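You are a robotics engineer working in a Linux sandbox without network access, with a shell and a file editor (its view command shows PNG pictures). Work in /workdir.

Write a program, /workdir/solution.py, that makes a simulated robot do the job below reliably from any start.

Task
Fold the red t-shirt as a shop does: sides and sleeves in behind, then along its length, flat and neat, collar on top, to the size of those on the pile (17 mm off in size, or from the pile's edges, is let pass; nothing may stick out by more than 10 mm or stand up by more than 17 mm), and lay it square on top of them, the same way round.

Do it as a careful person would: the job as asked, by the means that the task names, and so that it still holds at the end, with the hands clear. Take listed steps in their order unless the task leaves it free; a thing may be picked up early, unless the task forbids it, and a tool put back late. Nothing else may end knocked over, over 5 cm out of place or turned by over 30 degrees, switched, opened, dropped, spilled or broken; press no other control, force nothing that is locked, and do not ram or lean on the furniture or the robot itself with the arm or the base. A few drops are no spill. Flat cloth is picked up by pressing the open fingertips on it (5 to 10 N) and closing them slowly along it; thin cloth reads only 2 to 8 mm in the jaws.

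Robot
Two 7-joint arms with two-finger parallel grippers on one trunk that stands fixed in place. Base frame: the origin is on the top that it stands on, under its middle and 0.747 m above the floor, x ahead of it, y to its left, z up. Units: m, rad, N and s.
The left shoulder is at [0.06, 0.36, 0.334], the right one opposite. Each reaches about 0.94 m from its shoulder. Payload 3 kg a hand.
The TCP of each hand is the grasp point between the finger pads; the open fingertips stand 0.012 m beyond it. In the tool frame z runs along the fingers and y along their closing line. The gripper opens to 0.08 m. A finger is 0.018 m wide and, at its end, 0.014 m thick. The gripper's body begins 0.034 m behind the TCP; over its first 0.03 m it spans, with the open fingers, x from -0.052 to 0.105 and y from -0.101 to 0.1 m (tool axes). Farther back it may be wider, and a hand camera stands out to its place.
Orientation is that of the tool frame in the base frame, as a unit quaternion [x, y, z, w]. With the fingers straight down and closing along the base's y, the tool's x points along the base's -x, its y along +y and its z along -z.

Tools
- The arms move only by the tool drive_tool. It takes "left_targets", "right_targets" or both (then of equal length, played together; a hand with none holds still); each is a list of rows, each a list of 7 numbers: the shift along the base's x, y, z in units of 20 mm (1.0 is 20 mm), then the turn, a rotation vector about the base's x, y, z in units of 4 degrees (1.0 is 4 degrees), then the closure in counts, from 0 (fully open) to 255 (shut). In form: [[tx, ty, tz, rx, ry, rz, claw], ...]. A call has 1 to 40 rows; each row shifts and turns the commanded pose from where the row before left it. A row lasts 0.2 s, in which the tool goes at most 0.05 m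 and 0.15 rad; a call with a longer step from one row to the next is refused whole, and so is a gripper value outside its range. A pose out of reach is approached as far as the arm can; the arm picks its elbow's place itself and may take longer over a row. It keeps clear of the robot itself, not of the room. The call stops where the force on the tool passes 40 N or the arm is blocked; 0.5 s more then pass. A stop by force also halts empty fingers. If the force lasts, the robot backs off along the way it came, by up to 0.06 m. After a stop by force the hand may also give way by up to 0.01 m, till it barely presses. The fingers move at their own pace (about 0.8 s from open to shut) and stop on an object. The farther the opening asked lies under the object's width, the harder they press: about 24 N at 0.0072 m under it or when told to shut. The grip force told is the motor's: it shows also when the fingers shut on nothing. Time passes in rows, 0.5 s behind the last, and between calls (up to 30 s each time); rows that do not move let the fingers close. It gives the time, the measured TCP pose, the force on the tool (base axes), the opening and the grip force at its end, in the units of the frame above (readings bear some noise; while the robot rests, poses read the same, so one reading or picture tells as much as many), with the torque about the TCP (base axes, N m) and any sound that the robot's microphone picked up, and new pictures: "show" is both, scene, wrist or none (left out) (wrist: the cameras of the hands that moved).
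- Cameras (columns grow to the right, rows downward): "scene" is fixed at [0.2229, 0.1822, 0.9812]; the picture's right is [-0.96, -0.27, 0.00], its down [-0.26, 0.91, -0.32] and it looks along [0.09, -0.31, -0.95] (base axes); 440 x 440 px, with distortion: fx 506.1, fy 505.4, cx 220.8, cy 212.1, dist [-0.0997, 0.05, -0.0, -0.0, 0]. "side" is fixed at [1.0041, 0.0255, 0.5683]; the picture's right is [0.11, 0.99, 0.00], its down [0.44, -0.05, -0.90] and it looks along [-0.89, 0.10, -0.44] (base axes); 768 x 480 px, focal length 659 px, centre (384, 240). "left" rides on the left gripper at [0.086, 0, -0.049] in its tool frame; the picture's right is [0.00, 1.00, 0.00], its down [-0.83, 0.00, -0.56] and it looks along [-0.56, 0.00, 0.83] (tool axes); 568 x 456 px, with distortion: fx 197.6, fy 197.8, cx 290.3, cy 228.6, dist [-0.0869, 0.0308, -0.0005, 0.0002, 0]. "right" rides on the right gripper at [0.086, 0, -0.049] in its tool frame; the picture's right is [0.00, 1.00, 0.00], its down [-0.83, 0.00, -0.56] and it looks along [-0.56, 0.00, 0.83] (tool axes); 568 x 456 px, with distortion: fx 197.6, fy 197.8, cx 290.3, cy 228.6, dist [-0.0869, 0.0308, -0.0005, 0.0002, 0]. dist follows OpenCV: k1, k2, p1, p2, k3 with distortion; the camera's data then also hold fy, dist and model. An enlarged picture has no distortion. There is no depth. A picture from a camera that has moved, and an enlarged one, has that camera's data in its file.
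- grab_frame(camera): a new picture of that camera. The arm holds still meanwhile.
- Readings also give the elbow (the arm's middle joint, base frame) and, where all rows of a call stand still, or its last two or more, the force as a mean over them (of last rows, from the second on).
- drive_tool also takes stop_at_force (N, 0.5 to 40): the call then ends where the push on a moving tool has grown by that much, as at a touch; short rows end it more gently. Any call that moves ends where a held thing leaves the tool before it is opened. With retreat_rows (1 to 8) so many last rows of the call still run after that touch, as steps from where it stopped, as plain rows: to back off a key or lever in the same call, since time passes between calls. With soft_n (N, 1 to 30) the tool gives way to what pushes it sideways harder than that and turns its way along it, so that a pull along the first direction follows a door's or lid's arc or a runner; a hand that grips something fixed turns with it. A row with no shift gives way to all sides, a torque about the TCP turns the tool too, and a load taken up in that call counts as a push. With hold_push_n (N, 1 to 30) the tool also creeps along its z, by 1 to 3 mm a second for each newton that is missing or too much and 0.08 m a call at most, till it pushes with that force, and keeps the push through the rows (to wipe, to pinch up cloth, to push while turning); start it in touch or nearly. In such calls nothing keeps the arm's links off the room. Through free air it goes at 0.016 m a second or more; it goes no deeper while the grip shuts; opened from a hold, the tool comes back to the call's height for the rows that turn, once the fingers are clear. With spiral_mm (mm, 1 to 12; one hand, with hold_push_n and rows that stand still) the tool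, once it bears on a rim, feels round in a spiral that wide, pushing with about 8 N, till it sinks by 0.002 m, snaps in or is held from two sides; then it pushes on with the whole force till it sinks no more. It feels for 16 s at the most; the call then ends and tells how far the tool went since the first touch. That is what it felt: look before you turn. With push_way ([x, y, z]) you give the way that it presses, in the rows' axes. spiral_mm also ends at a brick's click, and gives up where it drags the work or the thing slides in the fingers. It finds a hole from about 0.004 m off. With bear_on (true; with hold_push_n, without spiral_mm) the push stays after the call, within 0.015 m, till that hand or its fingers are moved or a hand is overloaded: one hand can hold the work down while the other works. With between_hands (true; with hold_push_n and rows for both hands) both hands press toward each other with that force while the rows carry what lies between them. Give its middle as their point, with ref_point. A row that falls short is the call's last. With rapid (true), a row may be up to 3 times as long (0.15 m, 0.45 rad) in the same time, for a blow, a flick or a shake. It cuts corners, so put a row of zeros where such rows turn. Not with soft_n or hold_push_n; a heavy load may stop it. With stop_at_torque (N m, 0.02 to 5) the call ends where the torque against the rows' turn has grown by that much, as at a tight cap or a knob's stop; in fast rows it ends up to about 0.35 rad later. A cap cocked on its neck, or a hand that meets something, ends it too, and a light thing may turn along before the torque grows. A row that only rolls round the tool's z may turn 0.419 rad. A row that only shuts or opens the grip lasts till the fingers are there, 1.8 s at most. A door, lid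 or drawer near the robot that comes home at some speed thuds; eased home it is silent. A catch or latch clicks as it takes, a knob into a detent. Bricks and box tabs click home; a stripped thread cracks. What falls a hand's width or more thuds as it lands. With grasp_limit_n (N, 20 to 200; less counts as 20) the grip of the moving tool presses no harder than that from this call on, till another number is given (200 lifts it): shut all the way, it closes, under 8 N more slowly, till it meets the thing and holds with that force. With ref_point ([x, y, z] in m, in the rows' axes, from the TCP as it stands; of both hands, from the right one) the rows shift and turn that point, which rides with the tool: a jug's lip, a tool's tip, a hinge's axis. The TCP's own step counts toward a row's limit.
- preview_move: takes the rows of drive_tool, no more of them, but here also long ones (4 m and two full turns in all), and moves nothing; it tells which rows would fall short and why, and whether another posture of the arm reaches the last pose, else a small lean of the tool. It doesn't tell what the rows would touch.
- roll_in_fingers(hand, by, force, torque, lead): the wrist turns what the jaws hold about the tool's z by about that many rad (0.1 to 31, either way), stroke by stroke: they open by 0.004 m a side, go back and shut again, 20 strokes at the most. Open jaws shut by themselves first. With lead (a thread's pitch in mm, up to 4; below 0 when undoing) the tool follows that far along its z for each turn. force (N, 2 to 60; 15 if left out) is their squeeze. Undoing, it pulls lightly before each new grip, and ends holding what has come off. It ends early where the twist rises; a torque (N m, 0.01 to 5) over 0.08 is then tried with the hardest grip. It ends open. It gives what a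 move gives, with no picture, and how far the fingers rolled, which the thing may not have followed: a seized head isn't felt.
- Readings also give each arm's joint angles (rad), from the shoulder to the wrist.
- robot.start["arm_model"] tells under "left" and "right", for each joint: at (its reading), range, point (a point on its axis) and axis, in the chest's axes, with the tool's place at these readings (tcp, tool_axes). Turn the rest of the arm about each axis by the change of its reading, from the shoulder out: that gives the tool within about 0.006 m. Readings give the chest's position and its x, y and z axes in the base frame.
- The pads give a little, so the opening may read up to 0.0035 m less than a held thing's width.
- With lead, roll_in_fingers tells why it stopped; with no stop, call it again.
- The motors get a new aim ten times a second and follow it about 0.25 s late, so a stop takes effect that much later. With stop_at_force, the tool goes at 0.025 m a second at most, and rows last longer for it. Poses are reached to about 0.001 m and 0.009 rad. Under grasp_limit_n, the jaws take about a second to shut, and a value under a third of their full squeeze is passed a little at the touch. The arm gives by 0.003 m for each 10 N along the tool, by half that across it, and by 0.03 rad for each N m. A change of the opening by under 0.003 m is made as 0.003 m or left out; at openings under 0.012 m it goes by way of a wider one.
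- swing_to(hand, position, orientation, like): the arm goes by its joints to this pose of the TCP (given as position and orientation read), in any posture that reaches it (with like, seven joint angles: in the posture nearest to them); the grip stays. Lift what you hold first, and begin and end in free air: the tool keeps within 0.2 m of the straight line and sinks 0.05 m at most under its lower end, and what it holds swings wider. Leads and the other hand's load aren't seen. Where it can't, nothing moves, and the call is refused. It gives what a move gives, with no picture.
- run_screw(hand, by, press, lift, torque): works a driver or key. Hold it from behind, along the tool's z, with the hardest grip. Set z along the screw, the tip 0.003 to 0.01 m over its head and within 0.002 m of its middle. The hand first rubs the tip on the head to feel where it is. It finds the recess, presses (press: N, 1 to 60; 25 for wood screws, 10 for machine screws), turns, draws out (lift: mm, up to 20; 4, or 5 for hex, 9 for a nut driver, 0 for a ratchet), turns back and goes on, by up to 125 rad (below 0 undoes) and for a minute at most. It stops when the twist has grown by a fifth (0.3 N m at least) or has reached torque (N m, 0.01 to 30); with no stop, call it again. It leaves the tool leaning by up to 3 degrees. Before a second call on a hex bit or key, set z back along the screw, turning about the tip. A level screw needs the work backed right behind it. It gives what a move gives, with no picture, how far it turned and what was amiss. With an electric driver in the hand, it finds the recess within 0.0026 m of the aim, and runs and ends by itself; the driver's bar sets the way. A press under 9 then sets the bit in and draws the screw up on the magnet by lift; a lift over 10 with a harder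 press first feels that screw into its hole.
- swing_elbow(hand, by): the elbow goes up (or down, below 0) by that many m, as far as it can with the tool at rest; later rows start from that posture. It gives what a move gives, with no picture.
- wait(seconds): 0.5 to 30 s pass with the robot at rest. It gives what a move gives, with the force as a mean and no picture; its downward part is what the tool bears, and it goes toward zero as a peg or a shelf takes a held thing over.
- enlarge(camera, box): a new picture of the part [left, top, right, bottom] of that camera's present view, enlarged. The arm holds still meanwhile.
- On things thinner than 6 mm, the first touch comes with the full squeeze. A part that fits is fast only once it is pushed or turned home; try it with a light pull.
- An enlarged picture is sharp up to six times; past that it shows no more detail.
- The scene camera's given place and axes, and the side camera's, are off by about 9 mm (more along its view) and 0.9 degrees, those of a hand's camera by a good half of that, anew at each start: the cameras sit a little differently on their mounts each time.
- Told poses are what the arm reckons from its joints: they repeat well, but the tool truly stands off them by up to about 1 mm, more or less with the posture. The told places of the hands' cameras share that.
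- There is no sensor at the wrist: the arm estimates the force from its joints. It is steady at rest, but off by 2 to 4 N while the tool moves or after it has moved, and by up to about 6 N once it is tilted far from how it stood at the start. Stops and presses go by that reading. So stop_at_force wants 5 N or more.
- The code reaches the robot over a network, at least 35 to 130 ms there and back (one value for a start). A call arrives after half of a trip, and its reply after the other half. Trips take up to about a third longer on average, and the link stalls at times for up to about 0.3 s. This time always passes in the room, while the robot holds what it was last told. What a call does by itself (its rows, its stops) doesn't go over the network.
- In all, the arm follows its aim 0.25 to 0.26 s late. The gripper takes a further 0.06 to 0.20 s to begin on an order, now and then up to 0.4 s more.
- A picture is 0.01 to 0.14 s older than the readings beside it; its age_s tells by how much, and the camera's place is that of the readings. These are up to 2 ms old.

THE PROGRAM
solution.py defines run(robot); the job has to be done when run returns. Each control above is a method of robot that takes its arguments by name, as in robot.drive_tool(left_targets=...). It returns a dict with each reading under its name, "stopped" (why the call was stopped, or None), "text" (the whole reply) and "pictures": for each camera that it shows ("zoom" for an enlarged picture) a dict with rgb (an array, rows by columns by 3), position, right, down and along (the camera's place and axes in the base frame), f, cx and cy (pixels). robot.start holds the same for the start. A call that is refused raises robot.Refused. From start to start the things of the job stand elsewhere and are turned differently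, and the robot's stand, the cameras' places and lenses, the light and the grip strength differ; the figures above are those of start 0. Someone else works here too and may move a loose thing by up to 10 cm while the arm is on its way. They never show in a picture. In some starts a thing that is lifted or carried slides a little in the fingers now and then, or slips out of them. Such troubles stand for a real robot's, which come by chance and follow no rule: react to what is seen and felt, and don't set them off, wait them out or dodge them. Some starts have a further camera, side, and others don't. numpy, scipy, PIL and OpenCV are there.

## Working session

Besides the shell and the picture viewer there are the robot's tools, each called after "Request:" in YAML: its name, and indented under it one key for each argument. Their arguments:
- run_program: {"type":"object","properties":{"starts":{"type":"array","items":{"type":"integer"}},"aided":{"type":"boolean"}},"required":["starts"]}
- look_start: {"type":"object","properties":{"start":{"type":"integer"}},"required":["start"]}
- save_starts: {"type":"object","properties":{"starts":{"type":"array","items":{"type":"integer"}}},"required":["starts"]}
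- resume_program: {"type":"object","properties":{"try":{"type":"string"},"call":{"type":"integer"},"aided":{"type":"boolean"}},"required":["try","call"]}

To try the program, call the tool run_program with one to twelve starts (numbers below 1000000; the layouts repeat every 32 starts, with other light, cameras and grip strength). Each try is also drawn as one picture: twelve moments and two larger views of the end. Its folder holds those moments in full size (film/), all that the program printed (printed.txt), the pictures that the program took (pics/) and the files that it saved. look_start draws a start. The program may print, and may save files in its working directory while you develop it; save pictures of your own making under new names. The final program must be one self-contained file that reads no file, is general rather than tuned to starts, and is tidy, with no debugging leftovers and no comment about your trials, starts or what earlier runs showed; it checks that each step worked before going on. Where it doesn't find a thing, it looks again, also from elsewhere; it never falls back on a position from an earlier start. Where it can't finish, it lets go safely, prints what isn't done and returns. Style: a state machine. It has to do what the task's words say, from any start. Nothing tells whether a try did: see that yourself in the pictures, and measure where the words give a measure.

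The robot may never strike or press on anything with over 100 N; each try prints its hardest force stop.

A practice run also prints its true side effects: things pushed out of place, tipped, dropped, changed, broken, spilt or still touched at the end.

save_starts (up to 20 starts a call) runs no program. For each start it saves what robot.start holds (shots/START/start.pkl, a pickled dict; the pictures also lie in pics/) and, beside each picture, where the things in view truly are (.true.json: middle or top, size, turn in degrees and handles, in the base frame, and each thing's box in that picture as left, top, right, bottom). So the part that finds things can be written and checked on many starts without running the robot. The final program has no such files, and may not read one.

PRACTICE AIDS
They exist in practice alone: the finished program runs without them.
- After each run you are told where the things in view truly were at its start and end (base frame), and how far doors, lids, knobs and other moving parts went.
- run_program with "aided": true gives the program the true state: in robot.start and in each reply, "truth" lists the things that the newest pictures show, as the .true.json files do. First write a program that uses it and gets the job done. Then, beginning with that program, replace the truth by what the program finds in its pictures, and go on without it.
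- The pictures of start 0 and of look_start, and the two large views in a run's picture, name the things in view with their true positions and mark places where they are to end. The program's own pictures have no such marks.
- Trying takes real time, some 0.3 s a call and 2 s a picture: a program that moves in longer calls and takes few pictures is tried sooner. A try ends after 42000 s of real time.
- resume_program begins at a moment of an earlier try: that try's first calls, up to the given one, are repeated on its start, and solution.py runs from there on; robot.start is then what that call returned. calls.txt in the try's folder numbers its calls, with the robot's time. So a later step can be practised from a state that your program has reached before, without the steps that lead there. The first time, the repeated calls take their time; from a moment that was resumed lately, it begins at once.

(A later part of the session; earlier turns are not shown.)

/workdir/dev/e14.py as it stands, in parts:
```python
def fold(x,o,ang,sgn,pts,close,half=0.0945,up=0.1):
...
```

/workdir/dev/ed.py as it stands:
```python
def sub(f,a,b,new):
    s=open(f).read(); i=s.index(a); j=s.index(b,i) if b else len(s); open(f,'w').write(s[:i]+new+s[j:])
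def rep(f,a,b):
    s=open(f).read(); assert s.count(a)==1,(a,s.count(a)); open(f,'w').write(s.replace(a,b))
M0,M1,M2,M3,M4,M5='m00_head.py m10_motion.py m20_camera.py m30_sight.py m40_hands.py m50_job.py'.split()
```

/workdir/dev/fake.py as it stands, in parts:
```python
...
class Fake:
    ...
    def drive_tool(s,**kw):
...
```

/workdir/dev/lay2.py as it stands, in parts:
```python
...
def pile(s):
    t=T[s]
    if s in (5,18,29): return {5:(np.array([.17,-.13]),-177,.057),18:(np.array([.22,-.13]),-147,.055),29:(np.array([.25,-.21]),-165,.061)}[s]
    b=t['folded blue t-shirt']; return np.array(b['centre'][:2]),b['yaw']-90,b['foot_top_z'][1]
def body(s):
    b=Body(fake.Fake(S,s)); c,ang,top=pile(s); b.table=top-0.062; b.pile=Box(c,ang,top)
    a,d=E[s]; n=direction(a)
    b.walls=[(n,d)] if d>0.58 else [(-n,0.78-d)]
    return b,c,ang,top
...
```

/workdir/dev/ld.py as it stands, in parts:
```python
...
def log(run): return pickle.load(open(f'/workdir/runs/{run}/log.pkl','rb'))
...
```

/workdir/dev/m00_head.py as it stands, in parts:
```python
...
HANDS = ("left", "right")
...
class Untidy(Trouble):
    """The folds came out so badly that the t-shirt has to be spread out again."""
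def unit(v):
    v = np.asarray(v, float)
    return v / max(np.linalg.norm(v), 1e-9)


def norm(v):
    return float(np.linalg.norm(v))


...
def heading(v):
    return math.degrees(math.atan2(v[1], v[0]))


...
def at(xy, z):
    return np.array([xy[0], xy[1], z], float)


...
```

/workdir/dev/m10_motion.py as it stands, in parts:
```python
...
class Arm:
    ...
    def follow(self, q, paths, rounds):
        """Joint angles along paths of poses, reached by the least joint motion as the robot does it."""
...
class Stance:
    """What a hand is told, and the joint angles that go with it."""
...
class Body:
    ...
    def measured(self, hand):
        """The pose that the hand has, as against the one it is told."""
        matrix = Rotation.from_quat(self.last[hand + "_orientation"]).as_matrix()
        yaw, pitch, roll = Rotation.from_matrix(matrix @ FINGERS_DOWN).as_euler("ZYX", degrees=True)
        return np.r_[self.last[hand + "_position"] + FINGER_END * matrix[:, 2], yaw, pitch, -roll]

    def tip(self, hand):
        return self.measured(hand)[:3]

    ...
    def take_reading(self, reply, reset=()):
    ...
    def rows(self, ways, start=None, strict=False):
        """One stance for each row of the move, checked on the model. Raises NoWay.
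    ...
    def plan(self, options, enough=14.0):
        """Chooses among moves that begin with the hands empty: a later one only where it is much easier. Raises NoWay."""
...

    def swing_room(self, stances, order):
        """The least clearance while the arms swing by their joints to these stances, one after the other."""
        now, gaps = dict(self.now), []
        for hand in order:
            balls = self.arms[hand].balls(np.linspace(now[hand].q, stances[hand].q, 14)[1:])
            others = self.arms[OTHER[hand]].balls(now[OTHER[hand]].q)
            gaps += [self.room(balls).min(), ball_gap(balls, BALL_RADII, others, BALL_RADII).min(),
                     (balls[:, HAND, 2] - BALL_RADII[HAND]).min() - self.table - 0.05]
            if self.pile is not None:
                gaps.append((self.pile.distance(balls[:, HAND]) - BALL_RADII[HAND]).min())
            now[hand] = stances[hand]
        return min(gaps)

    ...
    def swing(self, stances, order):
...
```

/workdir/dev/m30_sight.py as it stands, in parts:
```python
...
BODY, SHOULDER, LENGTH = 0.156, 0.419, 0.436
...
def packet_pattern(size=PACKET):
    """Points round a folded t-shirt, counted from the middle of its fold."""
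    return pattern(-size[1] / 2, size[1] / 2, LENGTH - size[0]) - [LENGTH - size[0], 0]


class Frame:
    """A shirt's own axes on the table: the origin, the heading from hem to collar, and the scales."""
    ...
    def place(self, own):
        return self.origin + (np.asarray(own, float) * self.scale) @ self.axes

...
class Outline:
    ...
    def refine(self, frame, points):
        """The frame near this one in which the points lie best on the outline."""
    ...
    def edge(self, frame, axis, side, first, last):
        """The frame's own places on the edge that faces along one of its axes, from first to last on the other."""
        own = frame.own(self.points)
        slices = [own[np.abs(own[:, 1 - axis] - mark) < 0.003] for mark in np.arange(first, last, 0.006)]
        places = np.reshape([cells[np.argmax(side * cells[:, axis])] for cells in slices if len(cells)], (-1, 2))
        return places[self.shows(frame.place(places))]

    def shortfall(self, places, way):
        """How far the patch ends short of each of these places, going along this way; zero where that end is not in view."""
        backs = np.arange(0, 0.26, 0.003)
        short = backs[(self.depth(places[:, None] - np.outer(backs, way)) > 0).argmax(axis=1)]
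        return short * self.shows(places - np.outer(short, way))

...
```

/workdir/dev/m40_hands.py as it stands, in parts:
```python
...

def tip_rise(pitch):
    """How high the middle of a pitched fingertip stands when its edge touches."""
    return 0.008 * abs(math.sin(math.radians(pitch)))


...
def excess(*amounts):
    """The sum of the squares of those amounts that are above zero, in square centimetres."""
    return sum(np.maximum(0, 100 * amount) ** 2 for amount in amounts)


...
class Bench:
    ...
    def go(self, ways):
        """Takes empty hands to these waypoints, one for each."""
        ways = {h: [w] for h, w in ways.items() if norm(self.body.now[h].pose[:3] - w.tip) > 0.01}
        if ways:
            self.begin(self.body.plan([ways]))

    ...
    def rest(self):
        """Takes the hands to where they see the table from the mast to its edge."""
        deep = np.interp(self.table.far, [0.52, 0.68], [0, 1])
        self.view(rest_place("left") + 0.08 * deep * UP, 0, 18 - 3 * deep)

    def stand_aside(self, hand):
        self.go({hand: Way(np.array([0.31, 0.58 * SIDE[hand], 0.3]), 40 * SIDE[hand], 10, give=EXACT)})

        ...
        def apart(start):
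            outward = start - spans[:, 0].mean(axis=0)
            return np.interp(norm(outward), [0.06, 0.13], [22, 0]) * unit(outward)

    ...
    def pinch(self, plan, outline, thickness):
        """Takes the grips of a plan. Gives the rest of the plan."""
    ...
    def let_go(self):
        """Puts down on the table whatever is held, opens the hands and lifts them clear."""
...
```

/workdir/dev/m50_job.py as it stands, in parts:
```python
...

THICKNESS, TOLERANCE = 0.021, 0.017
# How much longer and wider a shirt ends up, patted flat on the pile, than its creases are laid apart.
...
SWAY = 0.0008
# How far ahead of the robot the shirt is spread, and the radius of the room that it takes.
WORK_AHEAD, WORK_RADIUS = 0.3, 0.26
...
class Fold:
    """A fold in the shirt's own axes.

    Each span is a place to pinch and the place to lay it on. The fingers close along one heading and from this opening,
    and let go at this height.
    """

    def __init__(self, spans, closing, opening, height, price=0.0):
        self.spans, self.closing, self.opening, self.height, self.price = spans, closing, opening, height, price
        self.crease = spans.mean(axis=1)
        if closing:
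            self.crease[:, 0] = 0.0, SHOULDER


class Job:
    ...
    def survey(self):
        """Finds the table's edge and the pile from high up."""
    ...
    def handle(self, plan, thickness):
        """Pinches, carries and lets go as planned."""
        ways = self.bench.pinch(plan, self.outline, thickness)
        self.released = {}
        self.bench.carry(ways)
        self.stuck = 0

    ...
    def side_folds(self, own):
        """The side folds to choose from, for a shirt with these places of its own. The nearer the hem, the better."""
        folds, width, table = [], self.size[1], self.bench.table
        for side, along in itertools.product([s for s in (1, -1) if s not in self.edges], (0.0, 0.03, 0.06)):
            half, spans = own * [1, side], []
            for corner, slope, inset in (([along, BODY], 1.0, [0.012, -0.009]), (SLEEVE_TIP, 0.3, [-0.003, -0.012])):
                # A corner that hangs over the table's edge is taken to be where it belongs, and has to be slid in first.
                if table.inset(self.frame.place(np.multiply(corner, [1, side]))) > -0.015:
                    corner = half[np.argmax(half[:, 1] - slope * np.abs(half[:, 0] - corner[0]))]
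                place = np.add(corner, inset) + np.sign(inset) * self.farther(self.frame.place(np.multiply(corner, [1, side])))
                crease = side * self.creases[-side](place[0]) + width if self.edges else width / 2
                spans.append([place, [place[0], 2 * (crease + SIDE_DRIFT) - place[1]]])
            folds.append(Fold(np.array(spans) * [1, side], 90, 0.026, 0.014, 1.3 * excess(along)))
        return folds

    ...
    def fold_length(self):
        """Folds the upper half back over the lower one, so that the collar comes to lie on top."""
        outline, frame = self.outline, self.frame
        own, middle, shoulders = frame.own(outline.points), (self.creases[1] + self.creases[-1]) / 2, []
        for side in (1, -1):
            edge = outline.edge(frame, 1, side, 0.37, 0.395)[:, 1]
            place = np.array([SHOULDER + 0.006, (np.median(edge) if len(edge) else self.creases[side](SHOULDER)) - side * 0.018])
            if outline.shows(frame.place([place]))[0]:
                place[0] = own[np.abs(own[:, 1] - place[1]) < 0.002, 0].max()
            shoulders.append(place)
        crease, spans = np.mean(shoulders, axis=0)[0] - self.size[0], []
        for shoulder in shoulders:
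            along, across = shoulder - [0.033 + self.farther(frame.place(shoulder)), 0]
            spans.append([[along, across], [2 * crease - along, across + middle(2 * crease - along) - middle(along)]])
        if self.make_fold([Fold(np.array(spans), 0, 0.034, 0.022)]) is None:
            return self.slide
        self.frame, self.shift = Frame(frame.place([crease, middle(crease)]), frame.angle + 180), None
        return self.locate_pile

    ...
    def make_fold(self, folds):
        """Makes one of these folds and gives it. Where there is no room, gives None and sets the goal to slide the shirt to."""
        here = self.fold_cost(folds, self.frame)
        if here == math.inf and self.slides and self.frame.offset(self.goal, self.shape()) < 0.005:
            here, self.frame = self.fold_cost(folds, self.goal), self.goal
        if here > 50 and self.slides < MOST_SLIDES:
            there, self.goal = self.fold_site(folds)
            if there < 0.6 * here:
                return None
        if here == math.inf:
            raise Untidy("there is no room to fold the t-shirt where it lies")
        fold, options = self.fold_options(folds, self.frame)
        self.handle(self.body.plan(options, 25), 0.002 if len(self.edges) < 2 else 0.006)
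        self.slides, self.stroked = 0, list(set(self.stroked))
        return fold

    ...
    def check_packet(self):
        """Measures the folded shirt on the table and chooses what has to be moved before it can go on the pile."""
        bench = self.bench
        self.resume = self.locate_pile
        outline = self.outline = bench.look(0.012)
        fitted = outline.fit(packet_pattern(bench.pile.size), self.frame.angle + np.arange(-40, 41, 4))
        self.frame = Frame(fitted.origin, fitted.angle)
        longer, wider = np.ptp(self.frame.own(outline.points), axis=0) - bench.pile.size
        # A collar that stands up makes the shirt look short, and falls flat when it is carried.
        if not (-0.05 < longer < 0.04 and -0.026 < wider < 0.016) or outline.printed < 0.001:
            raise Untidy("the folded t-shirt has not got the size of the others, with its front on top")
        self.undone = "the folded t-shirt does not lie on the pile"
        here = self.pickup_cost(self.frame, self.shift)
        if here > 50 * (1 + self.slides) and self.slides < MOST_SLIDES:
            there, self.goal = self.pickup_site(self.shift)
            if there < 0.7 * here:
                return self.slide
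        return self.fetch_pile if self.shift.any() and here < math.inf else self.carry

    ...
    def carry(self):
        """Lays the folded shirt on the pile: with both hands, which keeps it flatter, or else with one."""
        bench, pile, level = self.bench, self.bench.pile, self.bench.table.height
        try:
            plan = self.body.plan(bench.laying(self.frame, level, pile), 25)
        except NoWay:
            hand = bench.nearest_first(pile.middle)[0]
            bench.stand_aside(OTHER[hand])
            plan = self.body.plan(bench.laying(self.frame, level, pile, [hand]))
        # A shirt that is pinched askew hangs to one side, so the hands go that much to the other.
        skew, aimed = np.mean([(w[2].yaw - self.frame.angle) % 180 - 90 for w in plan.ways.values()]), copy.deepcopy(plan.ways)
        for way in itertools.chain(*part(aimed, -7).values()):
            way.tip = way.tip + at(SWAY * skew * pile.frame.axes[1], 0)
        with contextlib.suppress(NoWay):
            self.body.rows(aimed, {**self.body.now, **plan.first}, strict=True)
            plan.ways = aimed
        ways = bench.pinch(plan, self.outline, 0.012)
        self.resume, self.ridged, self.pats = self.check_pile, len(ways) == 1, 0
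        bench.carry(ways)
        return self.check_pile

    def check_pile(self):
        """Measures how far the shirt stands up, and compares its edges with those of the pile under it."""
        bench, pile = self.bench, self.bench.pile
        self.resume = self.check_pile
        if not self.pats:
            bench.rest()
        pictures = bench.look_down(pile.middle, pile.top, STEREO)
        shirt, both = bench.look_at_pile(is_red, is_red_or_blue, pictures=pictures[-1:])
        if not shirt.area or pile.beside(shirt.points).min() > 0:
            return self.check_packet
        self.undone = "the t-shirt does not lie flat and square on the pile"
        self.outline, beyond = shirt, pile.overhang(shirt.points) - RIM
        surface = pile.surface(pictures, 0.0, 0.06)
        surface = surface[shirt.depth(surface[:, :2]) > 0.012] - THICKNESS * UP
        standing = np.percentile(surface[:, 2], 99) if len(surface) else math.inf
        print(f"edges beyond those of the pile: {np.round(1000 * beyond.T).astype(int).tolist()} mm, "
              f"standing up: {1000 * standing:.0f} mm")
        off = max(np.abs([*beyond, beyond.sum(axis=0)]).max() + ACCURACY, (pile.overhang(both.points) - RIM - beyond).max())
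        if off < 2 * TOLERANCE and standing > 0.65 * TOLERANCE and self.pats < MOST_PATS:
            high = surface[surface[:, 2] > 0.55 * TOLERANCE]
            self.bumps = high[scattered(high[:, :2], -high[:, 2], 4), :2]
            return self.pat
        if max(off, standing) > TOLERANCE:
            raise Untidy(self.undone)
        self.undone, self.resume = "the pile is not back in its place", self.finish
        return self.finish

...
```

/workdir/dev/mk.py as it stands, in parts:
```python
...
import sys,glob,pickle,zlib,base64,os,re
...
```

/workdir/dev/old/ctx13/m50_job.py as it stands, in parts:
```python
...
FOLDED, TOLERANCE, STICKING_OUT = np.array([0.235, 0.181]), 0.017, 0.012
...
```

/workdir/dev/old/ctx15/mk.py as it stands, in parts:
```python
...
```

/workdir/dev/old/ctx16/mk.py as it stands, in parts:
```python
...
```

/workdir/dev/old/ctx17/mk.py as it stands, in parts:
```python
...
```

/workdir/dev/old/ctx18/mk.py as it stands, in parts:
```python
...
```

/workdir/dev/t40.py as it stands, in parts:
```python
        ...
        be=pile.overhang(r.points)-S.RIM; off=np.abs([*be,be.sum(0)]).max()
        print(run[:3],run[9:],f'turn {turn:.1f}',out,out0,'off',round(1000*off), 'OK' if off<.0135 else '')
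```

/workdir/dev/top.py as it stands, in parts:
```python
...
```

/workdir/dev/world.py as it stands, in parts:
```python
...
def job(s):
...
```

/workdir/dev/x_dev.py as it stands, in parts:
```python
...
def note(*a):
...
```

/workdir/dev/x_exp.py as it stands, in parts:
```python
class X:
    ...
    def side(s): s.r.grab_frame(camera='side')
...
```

```bash
cd /workdir/dev; cat > /tmp/w/x.py <<'E'
from ed import *
sub(M5,"THICKNESS, TOLERANCE = ","# How far ahead of the robot",'''THICKNESS, TOLERANCE, STICKING_OUT = 0.021, 0.017, 0.01
# How much longer and wider a shirt ends up, patted flat on the pile, than its creases are laid apart.
SPREADING = np.array([0.007, 0.016])
# The side folds open most at the shoulders, so they are laid closer there: by this much for each metre up from the middle.
TAPER = 0.046
# How much farther the pile's rounded rim reaches than it looks from above, and how well a length is measured.
RIM, ACCURACY = np.array([[0.0025, 0.0025], [0.0055, 0.0025]]), 0.0035
# How much farther in a side's crease comes to lie than halfway between the pinch and where it is let go.
SIDE_DRIFT = 0.008
# For each degree that it is pinched askew: how much more is taken of a sleeve, and how far a folded shirt hangs aside.
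SLEEVE_LOSS, SWAY = 0.001, 0.0007
''')
sub(M5,"    Each span is a place to pinch and the place to lay it on. The","        self.crease = spans",'''    Each span is a place to pinch and the place to lay it on. The fingers close along one heading and from this opening,
    and let go at this height. For each degree that they close askew, the last span is made shorter by the loss.
    """

    def __init__(self, spans, closing, opening, height, price=0.0, loss=0.0):
        self.spans, self.closing, self.opening, self.height = spans, closing, opening, height
        self.price, self.loss = price, loss
''')
rep(M5,"        folds, width, table = [], self.size[1], self.bench.table\n","        folds, table = [], self.bench.table\n")
rep(M5,"                crease = side * self.creases[-side]","                width = self.size[1] - TAPER * (place[0] - 0.19)\n                crease = side * self.creases[-side]")
rep(M5,"1.3 * excess(along)))","1.3 * excess(along), SLEEVE_LOSS))")
rep(M5,"        crease, spans = np.mean(shoulders, axis=0)[0] - self.size[0], []\n",
"        # Shoulders that lie rolled over look lower than they are, so the pattern has an equal say.\n        crease, spans = (np.mean(shoulders, axis=0)[0] + SHOULDER) / 2 - self.size[0], []\n")
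rep(M5,"        self.handle(self.body.plan(options, 25), 0.002 if len(self.edges) < 2 else 0.006)\n",
'''        plan, (start, end) = self.body.plan(options, 25), self.frame.place(fold.spans[-1])
        hand = min(HANDS, key=lambda h: norm(plan.ways[h][2].tip[:2] - start))
        askew = min(abs(skew(plan.ways[hand], self.frame.angle + fold.closing)), 35)
        self.body.adjust(plan, {hand: fold.loss * askew * unit(start - end)}, 5)
        self.handle(plan, 0.002 if len(self.edges) < 2 else 0.006)
''')
sub(M5,"        skew, aimed = np.mean(","        ways = bench.pinch(plan, self.outline, 0.012)",
'''        askew = np.clip(np.mean([skew(ways, self.frame.angle) for ways in plan.ways.values()]), -13, 13)
        self.body.adjust(plan, dict.fromkeys(plan.ways, SWAY * askew * pile.frame.axes[1]), 7)
''')
rep(M4,"def tip_rise(pitch):",'''def skew(ways, closing):
    """By how many degrees the pinch of these waypoints closes off this heading."""
    return (ways[2].yaw - closing) % 180 - 90


def tip_rise(pitch):''')
rep(M1,"    def swing_room(self, stances, order):",'''    def adjust(self, plan, shifts, count):
        """Shifts so many last waypoints of these hands in a plan, if there is room for that."""
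        ways = copy.deepcopy(plan.ways)
        for hand, shift in shifts.items():
            for way in ways[hand][-count:]:
                way.tip = way.tip + at(shift, 0)
        with contextlib.suppress(NoWay):
            self.rows(ways, {**self.now, **plan.first}, strict=True)
            plan.ways = ways

    def swing_room(self, stances, order):''')
rep(M3,"    def shortfall(self, places, way):",'''    def protrusion(self, frame, size):
        """How far anything sticks out of the sides of a folded shirt that has about this frame and size."""
        frame = Frame(frame.origin, self.refine(frame, packet_pattern(size)).angle)
        sides = [side * self.edge(frame, 1, side, -0.05, size[0] + 0.05)[:, 1] for side in (1, -1)]
        return max(side.max() - np.percentile(side, 60) if len(side) else math.inf for side in sides)

    def shortfall(self, places, way):''')
sub(M5,'        print(f"edges beyond those of the pile',"        off = max(",'''        sticking = shirt.protrusion(pile.frame, pile.size)
        print(f"edges beyond those of the pile: {np.round(1000 * beyond.T).astype(int).tolist()} mm, "
              f"sticking out: {1000 * sticking:.0f} mm, standing up: {1000 * standing:.0f} mm")
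''')
rep(M5,'''        if max(off, standing) > TOLERANCE:
''','''        if max(off, standing) > TOLERANCE or sticking > STICKING_OUT:
            # The same cloth spreads in much the same way again, so the next folds make up for half of it.
            self.size = self.size - np.clip(beyond.sum(axis=0), -0.025, 0.025) / 2 * (off < 2.5 * TOLERANCE)
''')
E
python3 - < /tmp/w/x.py; sed -i 's/,out,out0,/,out,out0,round(1000*r.protrusion(pile.frame,pile.size)),/' t40.py; cat ld.py | head -20; python3 t40.py 07[7-9] | awk '{printf "%s; ", $0} NR%2==0{print ""}'
```

```text
"""loads the program's modules and saved pictures"""
import glob,types,pickle,cv2,numpy as np,sys,os
from scipy.spatial.transform import Rotation
S=types.ModuleType('S'); exec(compile(''.join(open(f).read() for f in sorted(glob.glob('/workdir/dev/m[0-9]*.py'))),'S','exec'),S.__dict__)
def raw(f):
    d=pickle.load(open(f,'rb')); d['rgb']=cv2.imdecode(d['jpg'],1)[:,:,::-1]; return d
def pic(f): return S.Picture(raw(f))
def log(run): return pickle.load(open(f'/workdir/runs/{run}/log.pkl','rb'))
def pose(e,h):
    R=Rotation.from_quat(e[h+'_orientation']).as_matrix(); y,p,r=Rotation.from_matrix(R@S.FINGERS_DOWN).as_euler('ZYX',degrees=True)
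    return np.r_[np.array(e[h+'_position'])+0.012*R[:,2],y,p,-r]
def dec(o):
    if isinstance(o,tuple) and len(o)==3 and isinstance(o[0],str) and o[0]=='@':
        x=object.__new__(getattr(S,o[1])); x.__dict__.update(dec(o[2])); return x
    if isinstance(o,dict): return {k:dec(v) for k,v in o.items()}
    return o
def snaps(run): return dec(pickle.load(open(f'/workdir/runs/{run}/snaps.pkl','rb')))
def sheet(ims,cols,w,h,out='/workdir/v/a.png'):
    rows=(len(ims)+cols-1)//cols; o=np.zeros((rows*h,cols*w,3),np.uint8)
    for i,im in enumerate(ims):
077 293 turn -0.4 [4, 8] [3, 9] 10 off 20 ; 077 299 turn -1.0 [4, 6] [4, 7] 6 off 16 ; 
077 301 turn 1.0 [3, 6] [2, 4] 4 off 13 OK; 077 303 turn 0.9 [10, 4] [10, 3] 7 off 13 OK; 
077 306 turn -0.9 [7, 2] [6, 2] 7 off 16 ; 077 309 turn 6.9 [4, 4] [9, 8] 4 off 9 OK; 
077 313 turn -1.0 [1, 2] [2, 1] 2 off 9 OK; 077 315 turn -0.4 [2, 2] [2, 2] 2 off 7 OK; 
077 316 turn -3.6 [4, 4] [5, 4] 4 off 15 ; 078 321 turn -2.9 [4, 2] [2, 5] 4 off 6 OK; 
078 323 turn 0.3 [2, 3] [2, 3] 4 off 8 OK; 078 327 turn 6.3 [3, 3] [11, 10] 3 off 21 ; 
078 330 turn -4.8 [2, 3] [1, 4] 3 off 8 OK; 078 330 turn -7.5 [7, 4] [9, 12] 5 off 23 ; 
078 332 turn 2.0 [3, 3] [6, 3] 3 off 13 OK; 078 332 turn -4.6 [1, 3] [8, 4] 3 off 16 ; 
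078 336 turn -3.9 [2, 2] [4, 3] 2 off 11 OK; 078 340 turn 1.1 [11, 4] [11, 2] 12 off 21 ; 
078 342 turn 1.8 [2, 1] [4, 2] 2 off 12 OK; 078 346 turn -1.1 [1, 5] [3, 4] 5 off 11 OK; 
078 349 turn -2.4 [7, 2] [3, 4] 6 off 7 OK; 078 350 turn -0.2 [1, 1] [1, 1] 2 off 8 OK; 
079 359 turn 2.6 [4, 6] [7, 5] 6 off 7 OK; 079 363 turn 3.8 [2, 2] [7, 4] 2 off 12 OK; 
079 366 turn -0.4 [10, 5] [9, 5] 7 off 10 OK; 079 367 turn 2.2 [1, 3] [2, 1] 4 off 6 OK; 
079 369 turn -0.3 [1, 3] [2, 4] 2 off 11 OK; 079 370 turn -3.1 [10, 3] [6, 7] 8 off 21 ; 
079 375 turn -1.6 [4, 1] [3, 1] 2 off 12 OK; 079 376 turn 4.4 [7, 9] [12, 4] 8 off 33 ; 
079 376 turn 1.7 [7, 2] [8, 1] 9 off 22 ; 079 379 turn 0.6 [2, 5] [1, 6] 5 off 10 OK; 
079 380 turn 2.1 [3, 5] [3, 3] 4 off 10 OK; 079 383 turn -0.0 [3, 5] [3, 5] 5 off 15 ; 
079 383 turn -3.2 [3, 4] [1, 8] 4 off 14 ; 
```

```bash
cd /workdir/dev; cat > /tmp/w/x.py <<'E'
from ed import *
sub(M5,"            # The same cloth spreads in much","            raise Untidy(self.undone)",'''            # The same cloth spreads in much the same way again, so the next folds make up for half of the misfit.
            if off < 2.5 * TOLERANCE:
                self.size = np.clip(self.size - beyond.sum(axis=0) / 2, *(pile.size - SPREADING + [[-0.012], [0.012]]))
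''')
rep(M5,"axis=0) - bench.pile.size\n","axis=0) - self.size - SPREADING\n")
E
python3 - < /tmp/w/x.py; cat some.sh; grep -n "def " fake.py; cat > c14.py <<'E'
def go(job):
    b=job.bench; body=job.body; r=b.robot; job.survey(); b.stand_aside('left')
    pose=np.array([0.379,-0.218,0.079,72.4,-18.9,-2.2]); arm=body.arms['right']; q0=np.array([1.642,-0.988,-1.845,2.815,-1.543,0.607,-0.075])
    for d in ([0.03,0.02,0.02],[0.05,0.03,0.03],[0.08,0.05,0.05]):
        p=pose+[*d,0,0,0]; q=arm.follow(q0,p[None,None],12)[0][0,0]
        try: note('swing',body.swing({'right':Stance(p,0,q)},['right']),body.now['right'].q); break
        except Trouble as e: note('PRINT',e)
    for i in range(2):
        rep=r.drive_tool(right_targets=[[-0.4,-0.25,0.05,0,0,0,0]]*12); body.take_reading(rep,['right']); note(body.measured('right').round(3),body.now['right'].q,rep['text'][-300:])
    n=r.n
    for i in range(3):
        try: b.let_go(); note('letgo',body.measured('right').round(3),body.now['right'].q); b.rest(); note('RESTED',body.measured('right').round(3)); break
        except Trouble as e: note('PRINT',e)
    for e in r.log[n:]: note(e['n'],e['call'],list(e['kw']),e.get('right_position'),e.get('right_joint angles'),[l[:150] for l in (e.get('text') or '').split('\n') if 'reach' in l or 'elbow ' in l])
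E
python3 mk.py "go=go" c14.py; time sh some.sh 20 24
```

```text
cd /workdir/dev; export OMP_NUM_THREADS=1 OPENBLAS_NUM_THREADS=1
echo "$@" | tr ' ' '\n' | xargs -P2 -n1 python3 world.py | sort -n | sed 's/draw_out/draw/g;s/fold_//g' | cut -c1-420; python3 lays.py "$@"
7:    def __init__(s,S,start=0):
12:    def drive_tool(s,**kw):
25:    def enlarge(s,**kw): return s.l
26:    def grab_frame(s,**kw): return s.l
27:    def wait(s,**kw): return s.l
28:    def swing_to(s,hand,position,orientation,like):
20 draw gather 0 draw 1 spread 17 smooth 3 14 slide (-25) 1 1 smooth 13 side 3 3 side 24 24 length 61/6s 11 slide (-24) 0 0 length 12 12 x x x x 75/5s x x x 59/5s 69 x slide (-137) 16 16 59/4s fetch_pile [0.16, 0.28] 1 59/5s carry 59/5s pat return_pile 2
24 draw 1 spread 7 smooth 5 62 4 33/2s slide (-10) 0 0 smooth 33 side 4 4 side x 4 slide (-84) 1 1 side 4 4 length 44/3s 44/3s 90/7s 15 slide (57) 2 2 13 carry 13 pat
real	3m0.589s
user	3m21.955s
sys	0m11.314s
```

Request:
run_program:
  starts: [372]
  aided: true

```text
start 372: the program ran to its end; ended at 21 s after 10 calls; force stops 0; side effects: none; picture: runs/083_start372/film.png
truly, at the start (base frame, m): red t-shirt middle [0.202, -0.128, 0.021], its own corners (two of the hem, then the upper outer ends) [[0.169, -0.172, 0.003], [0.203, -0.12, 0.001], [0.261, -0.166, 0.001], [0.108, -0.048, 0.001]], the middle of its top edge [0.225, -0.075, 0.001], 22% lying open; folded blue t-shirt middle [0.301, -0.461, 0.052], turned -108.0 degrees; folded yellow t-shirt middle [0.308, -0.464, 0.03], turned -107.0 degrees; folded green t-shirt middle [0.303, -0.455, 0.01], turned -109.0 degrees
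truly, at the end (base frame, m): red t-shirt middle [0.202, -0.128, 0.021], its own corners (two of the hem, then the upper outer ends) [[0.169, -0.172, 0.003], [0.203, -0.12, 0.001], [0.261, -0.166, 0.001], [0.108, -0.048, 0.001]], the middle of its top edge [0.225, -0.075, 0.001], 22% lying open
```

```bash
cd /workdir; cut -c1-420 runs/083_start372/notes.txt
```

```text
#0 (m0) survey t 0.0 w 0 open 0.22 top 0.064
swing None [1.728, -0.976, -1.778, 2.74, -1.41, 0.625, -0.093]
TEXT 6 right hand out of reach, approached as far as the arm can: row 10 (row 10: joint 4 at its end (1 is at the shoulder); short by 0.006 m and 0.0 rad)
[0.334, -0.245, 0.108, 72.275, -18.843, -2.382] [0.145, -0.257, 0.333, 3.033, 1.203, 0.37, -1.932] each, approached as far as the arm can: row 10 (row 10: joint 4 at its end (1 is at the shoulder); short by 0.006 m and 0.0 rad)
right joints allow a turn about the tool's z of: [4.014, -1.571]
chest position: [-0.0001, -0.0001, 0.3341]
chest axes: [[1.0, 0.0, 0.0], [0.0, 1.0, 0.0], [0.0, 0.0, 1.0]]
TEXT 7 right hand out of reach, approached as far as the arm can: row 1 (row 1: joint 4 at its end (1 is at the shoulder); short by 0.006 m and 0.0 rad)
[0.331, -0.247, 0.108, 72.275, -18.843, -2.382] [-0.105, -0.298, 0.604, 3.032, 1.279, 0.445, -1.976]  reach, approached as far as the arm can: row 1 (row 1: joint 4 at its end (1 is at the shoulder); short by 0.006 m and 0.0 rad)
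right joints allow a turn about the tool's z of: [4.014, -1.571]
chest position: [-0.0001, -0.0001, 0.3341]
chest axes: [[1.0, 0.0, 0.0], [0.0, 1.0, 0.0], [0.0, 0.0, 1.0]]
letgo [0.386, -0.224, 0.195, 79.197, -31.64, -14.676] [-0.227, -0.319, 0.38, 2.768, 0.89, 1.002, -1.951]
RESTED [0.42, -0.2, 0.44, -0.046, 14.818, 0.353]
8 drive_tool ['left_targets', 'right_targets'] [0.33, -0.2506, 0.1198] [-0.103, -0.298, 0.602, 3.032, 1.279, 0.443, -1.974] []
9 drive_tool ['right_targets'] [0.3881, -0.2305, 0.2053] [-0.227, -0.319, 0.38, 2.768, 0.89, 1.002, -1.951] []
10 drive_tool ['left_targets', 'right_targets'] [0.4232, -0.2004, 0.4517] [-0.705, -0.583, 0.826, 2.075, 0.412, 1.752, -0.003] []
END t 20.6 w 17
```

```bash
cd /workdir/dev; python3 - <<'E'
from ld import *
L=log('079_start372')
for e in L[285:288]: print([l[:260] for l in e['text'].split('\n') if 'reach' in l])
print(np.round(L[286]['kw']['right_targets'],2).tolist(), L[285]['left_joint angles'],pose(L[285],'left').round(3))
from ed import *
sub('c14.py',"    for i in range(2):","    n=r.n",'''    d=(pose[:3]-[0,0,.002]-body.tip('right'))/0.02/6
    for rows in ([[*map(float,d),0,0,0,0]]*6,[[0,0,.5,0,0,0,0]]*4,[[-.1,0,.3,0,0,0,0]]*6):
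        rep=r.drive_tool(right_targets=rows,left_targets=[[0,0,0.05,0,0,0,0]]*len(rows)); body.take_reading(rep,HANDS); note(body.measured('right').round(3),body.now['right'].q)
        if 'body' in rep['text']: break
''')
E
python3 mk.py "go=go" c14.py
```

```text
[]
["right hand out of reach, approached as far as the arm can: row 2 (row 2: the arm would meet the robot's body; short by 0.026 m and 0.0 rad)"]
["right hand out of reach, approached as far as the arm can: row 1 (row 1: the arm would meet the robot's body; short by 0.054 m and 0.122 rad)"]
[[0.0, 0.0, 0.0, 0.0, 0.0, 0.0, 6.0], [0.0, 0.0, 1.5, 0.0, 0.0, 0.0, 6.0], [0.15, 0.11, 1.34, -1.66, 0.39, -0.14, 6.0], [0.15, 0.11, 1.33, -1.65, 0.4, -0.13, 6.0], [0.15, 0.12, 1.33, -1.65, 0.42, -0.11, 6.0]] [0.826, 0.496, 0.082, 2.093, 0.585, 0.515, -1.73] [ 4.10000e-01 -1.23000e-01  7.80000e-02 -1.21335e+02 -1.90610e+01
  1.50000e-01]
```

Request:
run_program:
  starts: [372]
  aided: true

```text
start 372: the program ran to its end; ended at 17 s after 10 calls; force stops 0; side effects: none; picture: runs/084_start372/film.png
truly, at the start (base frame, m): red t-shirt middle [0.202, -0.128, 0.021], its own corners (two of the hem, then the upper outer ends) [[0.169, -0.172, 0.003], [0.203, -0.12, 0.001], [0.261, -0.166, 0.001], [0.108, -0.048, 0.001]], the middle of its top edge [0.225, -0.075, 0.001], 22% lying open; folded blue t-shirt middle [0.301, -0.461, 0.052], turned -108.0 degrees; folded yellow t-shirt middle [0.308, -0.464, 0.03], turned -107.0 degrees; folded green t-shirt middle [0.303, -0.455, 0.01], turned -109.0 degrees
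truly, at the end (base frame, m): red t-shirt middle [0.202, -0.128, 0.021], its own corners (two of the hem, then the upper outer ends) [[0.169, -0.172, 0.003], [0.203, -0.12, 0.001], [0.261, -0.166, 0.001], [0.108, -0.048, 0.001]], the middle of its top edge [0.225, -0.075, 0.001], 22% lying open
```

```bash
cd /workdir; cut -c1-420 runs/084_start372/notes.txt
```

```text
#0 (m0) survey t 0.0 w 0 open 0.22 top 0.064
swing None [1.724, -0.974, -1.782, 2.742, -1.422, 0.616, -0.086]
[0.38, -0.218, 0.078, 72.269, -18.968, -1.988] [1.662, -0.948, -1.859, 2.813, -1.538, 0.562, -0.068]
TEXT 7 right hand out of reach, approached as far as the arm can: row 1 (row 1: the arm would meet the robot's body; short by 0.009 m and 0.0 rad)
[0.379, -0.219, 0.079, 72.242, -18.943, -2.155] [1.653, -0.946, -1.854, 2.817, -1.531, 0.564, -0.075]
letgo [0.435, -0.193, 0.195, 76.373, -6.13, 0.738] [1.682, -0.902, -1.356, 2.635, -1.033, 0.984, -0.218]
RESTED [0.42, -0.2, 0.44, 0.267, 15.174, -0.267]
8 drive_tool ['left_targets', 'right_targets'] [0.3787, -0.222, 0.09] [1.656, -0.946, -1.854, 2.815, -1.532, 0.564, -0.073] []
9 drive_tool ['right_targets'] [0.4344, -0.1942, 0.2071] [1.682, -0.902, -1.356, 2.635, -1.033, 0.984, -0.218] []
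10 drive_tool ['left_targets', 'right_targets'] [0.4235, -0.2, 0.4516] [1.522, -0.642, -0.881, 2.086, -0.291, 1.693, 0.785] []
END t 17.2 w 13
```

```bash
cd /workdir/dev; sed -i "s/^    n=r.n$/    n=r.n; body.raise_elbows(HANDS)/" c14.py; python3 mk.py "go=go" c14.py; cat x_dev.py | head -50
```

```text
# ---- development helpers (not part of the final program) ----
import time, pickle
class Spy:
    """logs every call"""
    def __init__(s, robot):
        s._r=robot; s.start=robot.start; s.Refused=robot.Refused; s.n=0; s.moved=0; s.t0=time.time(); s.T=None; s.log=[]
        s._see(robot.start)
    def _see(s,r):
        for t in r.get('truth') or []:
            if t['name']=='red t-shirt': s.T=t
    def __getattr__(s,name):
        f=getattr(s._r,name)
        def g(**kw):
            try: r=f(**kw)
            except s.Refused as e: note('TEXT refused',s.n,name,str(e)[:200]); raise
            s.n+=1; s._see(r)
            if name in('drive_tool','swing_to'): s.moved=s.n
            e={k:v for k,v in r.items() if k not in('pictures',)}; e['call']=name; e['n']=s.n; e['kw']=kw; e['wall']=time.time()-s.t0
            s.log.append(e); pickle.dump(s.log,open('log.pkl','wb'))
            for c,p in (r.get('pictures') or {}).items():
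                d={k:v for k,v in p.items() if k!='rgb'}; d['jpg']=cv2.imencode('.jpg',p['rgb'][:,:,::-1],[cv2.IMWRITE_JPEG_QUALITY,97,cv2.IMWRITE_JPEG_SAMPLING_FACTOR,cv2.IMWRITE_JPEG_SAMPLING_FACTOR_444])[1]; d['kw']={k:v for k,v in kw.items() if 'targets' not in k}
                pickle.dump(d,open(f'p{s.n:03d}_{c}.pkl','wb'))
            if r.get('stopped') and 'as much as was asked' not in r['stopped']: note('STOP',s.n,r['stopped'])
            for x in r['text'].split('\n'):
                if 'leant' in x or 'out of reach' in x or 'sound' in x: note('TEXT',s.n,x)
            return r
        return g
_notes=[]
def note(*a):
    _notes.append(' '.join(str(np.round(x,3).tolist()) if isinstance(x,(np.ndarray,float)) else str(x) for x in a)); open('notes.txt','w').write('\n'.join(_notes)+'\n')
def rep(b,tag):
    r=b.robot; l=b.last; T=r.T
    note(f'#{r.n}',tag,'t',l['t'],'w',round(time.time()-r.t0),*[f"| {h[0]} {np.round(l[h+'_position'],3).tolist()} F{l[h+'_ft_force']} o{l[h+'_opening']}" for h in HANDS])
    if T: note('     ',T['own_corners'],T['neck'],T['lies_open'],T['top_z'])
    return T
```

Request:
run_program:
  starts: [372]
  aided: true

```text
start 372: the program ran to its end; ended at 19 s after 11 calls; force stops 0; side effects: none; picture: runs/085_start372/film.png
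truly, at the start (base frame, m): red t-shirt middle [0.202, -0.128, 0.021], its own corners (two of the hem, then the upper outer ends) [[0.169, -0.172, 0.003], [0.203, -0.12, 0.001], [0.261, -0.166, 0.001], [0.108, -0.048, 0.001]], the middle of its top edge [0.225, -0.075, 0.001], 22% lying open; folded blue t-shirt middle [0.301, -0.461, 0.052], turned -108.0 degrees; folded yellow t-shirt middle [0.308, -0.464, 0.03], turned -107.0 degrees; folded green t-shirt middle [0.303, -0.455, 0.01], turned -109.0 degrees
truly, at the end (base frame, m): red t-shirt middle [0.202, -0.128, 0.021], its own corners (two of the hem, then the upper outer ends) [[0.169, -0.172, 0.003], [0.203, -0.12, 0.001], [0.261, -0.166, 0.001], [0.108, -0.048, 0.001]], the middle of its top edge [0.225, -0.075, 0.001], 22% lying open
```

```bash
cd /workdir; cut -c1-420 runs/085_start372/notes.txt | tail -8
```

```text
[0.379, -0.218, 0.079, 72.326, -18.593, -2.251] [1.658, -0.946, -1.85, 2.813, -1.522, 0.572, -0.077]
letgo [0.434, -0.194, 0.196, 76.216, -6.22, 0.8] [1.642, -0.81, -1.326, 2.649, -0.953, 0.909, -0.265]
RESTED [0.42, -0.2, 0.44, 0.501, 14.817, -0.296]
8 swing_elbow ['hand', 'by'] [0.3786, -0.2219, 0.0902] [1.721, -0.78, -1.876, 2.82, -1.433, 0.412, -0.101] []
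9 drive_tool ['left_targets', 'right_targets'] [0.3786, -0.222, 0.0902] [1.721, -0.78, -1.876, 2.82, -1.433, 0.414, -0.101] []
10 drive_tool ['right_targets'] [0.4334, -0.1952, 0.2083] [1.642, -0.81, -1.326, 2.649, -0.953, 0.909, -0.265] []
11 drive_tool ['left_targets', 'right_targets'] [0.4227, -0.2003, 0.4517] [1.449, -0.602, -0.836, 2.094, -0.258, 1.674, 0.742] []
END t 18.9 w 13
```

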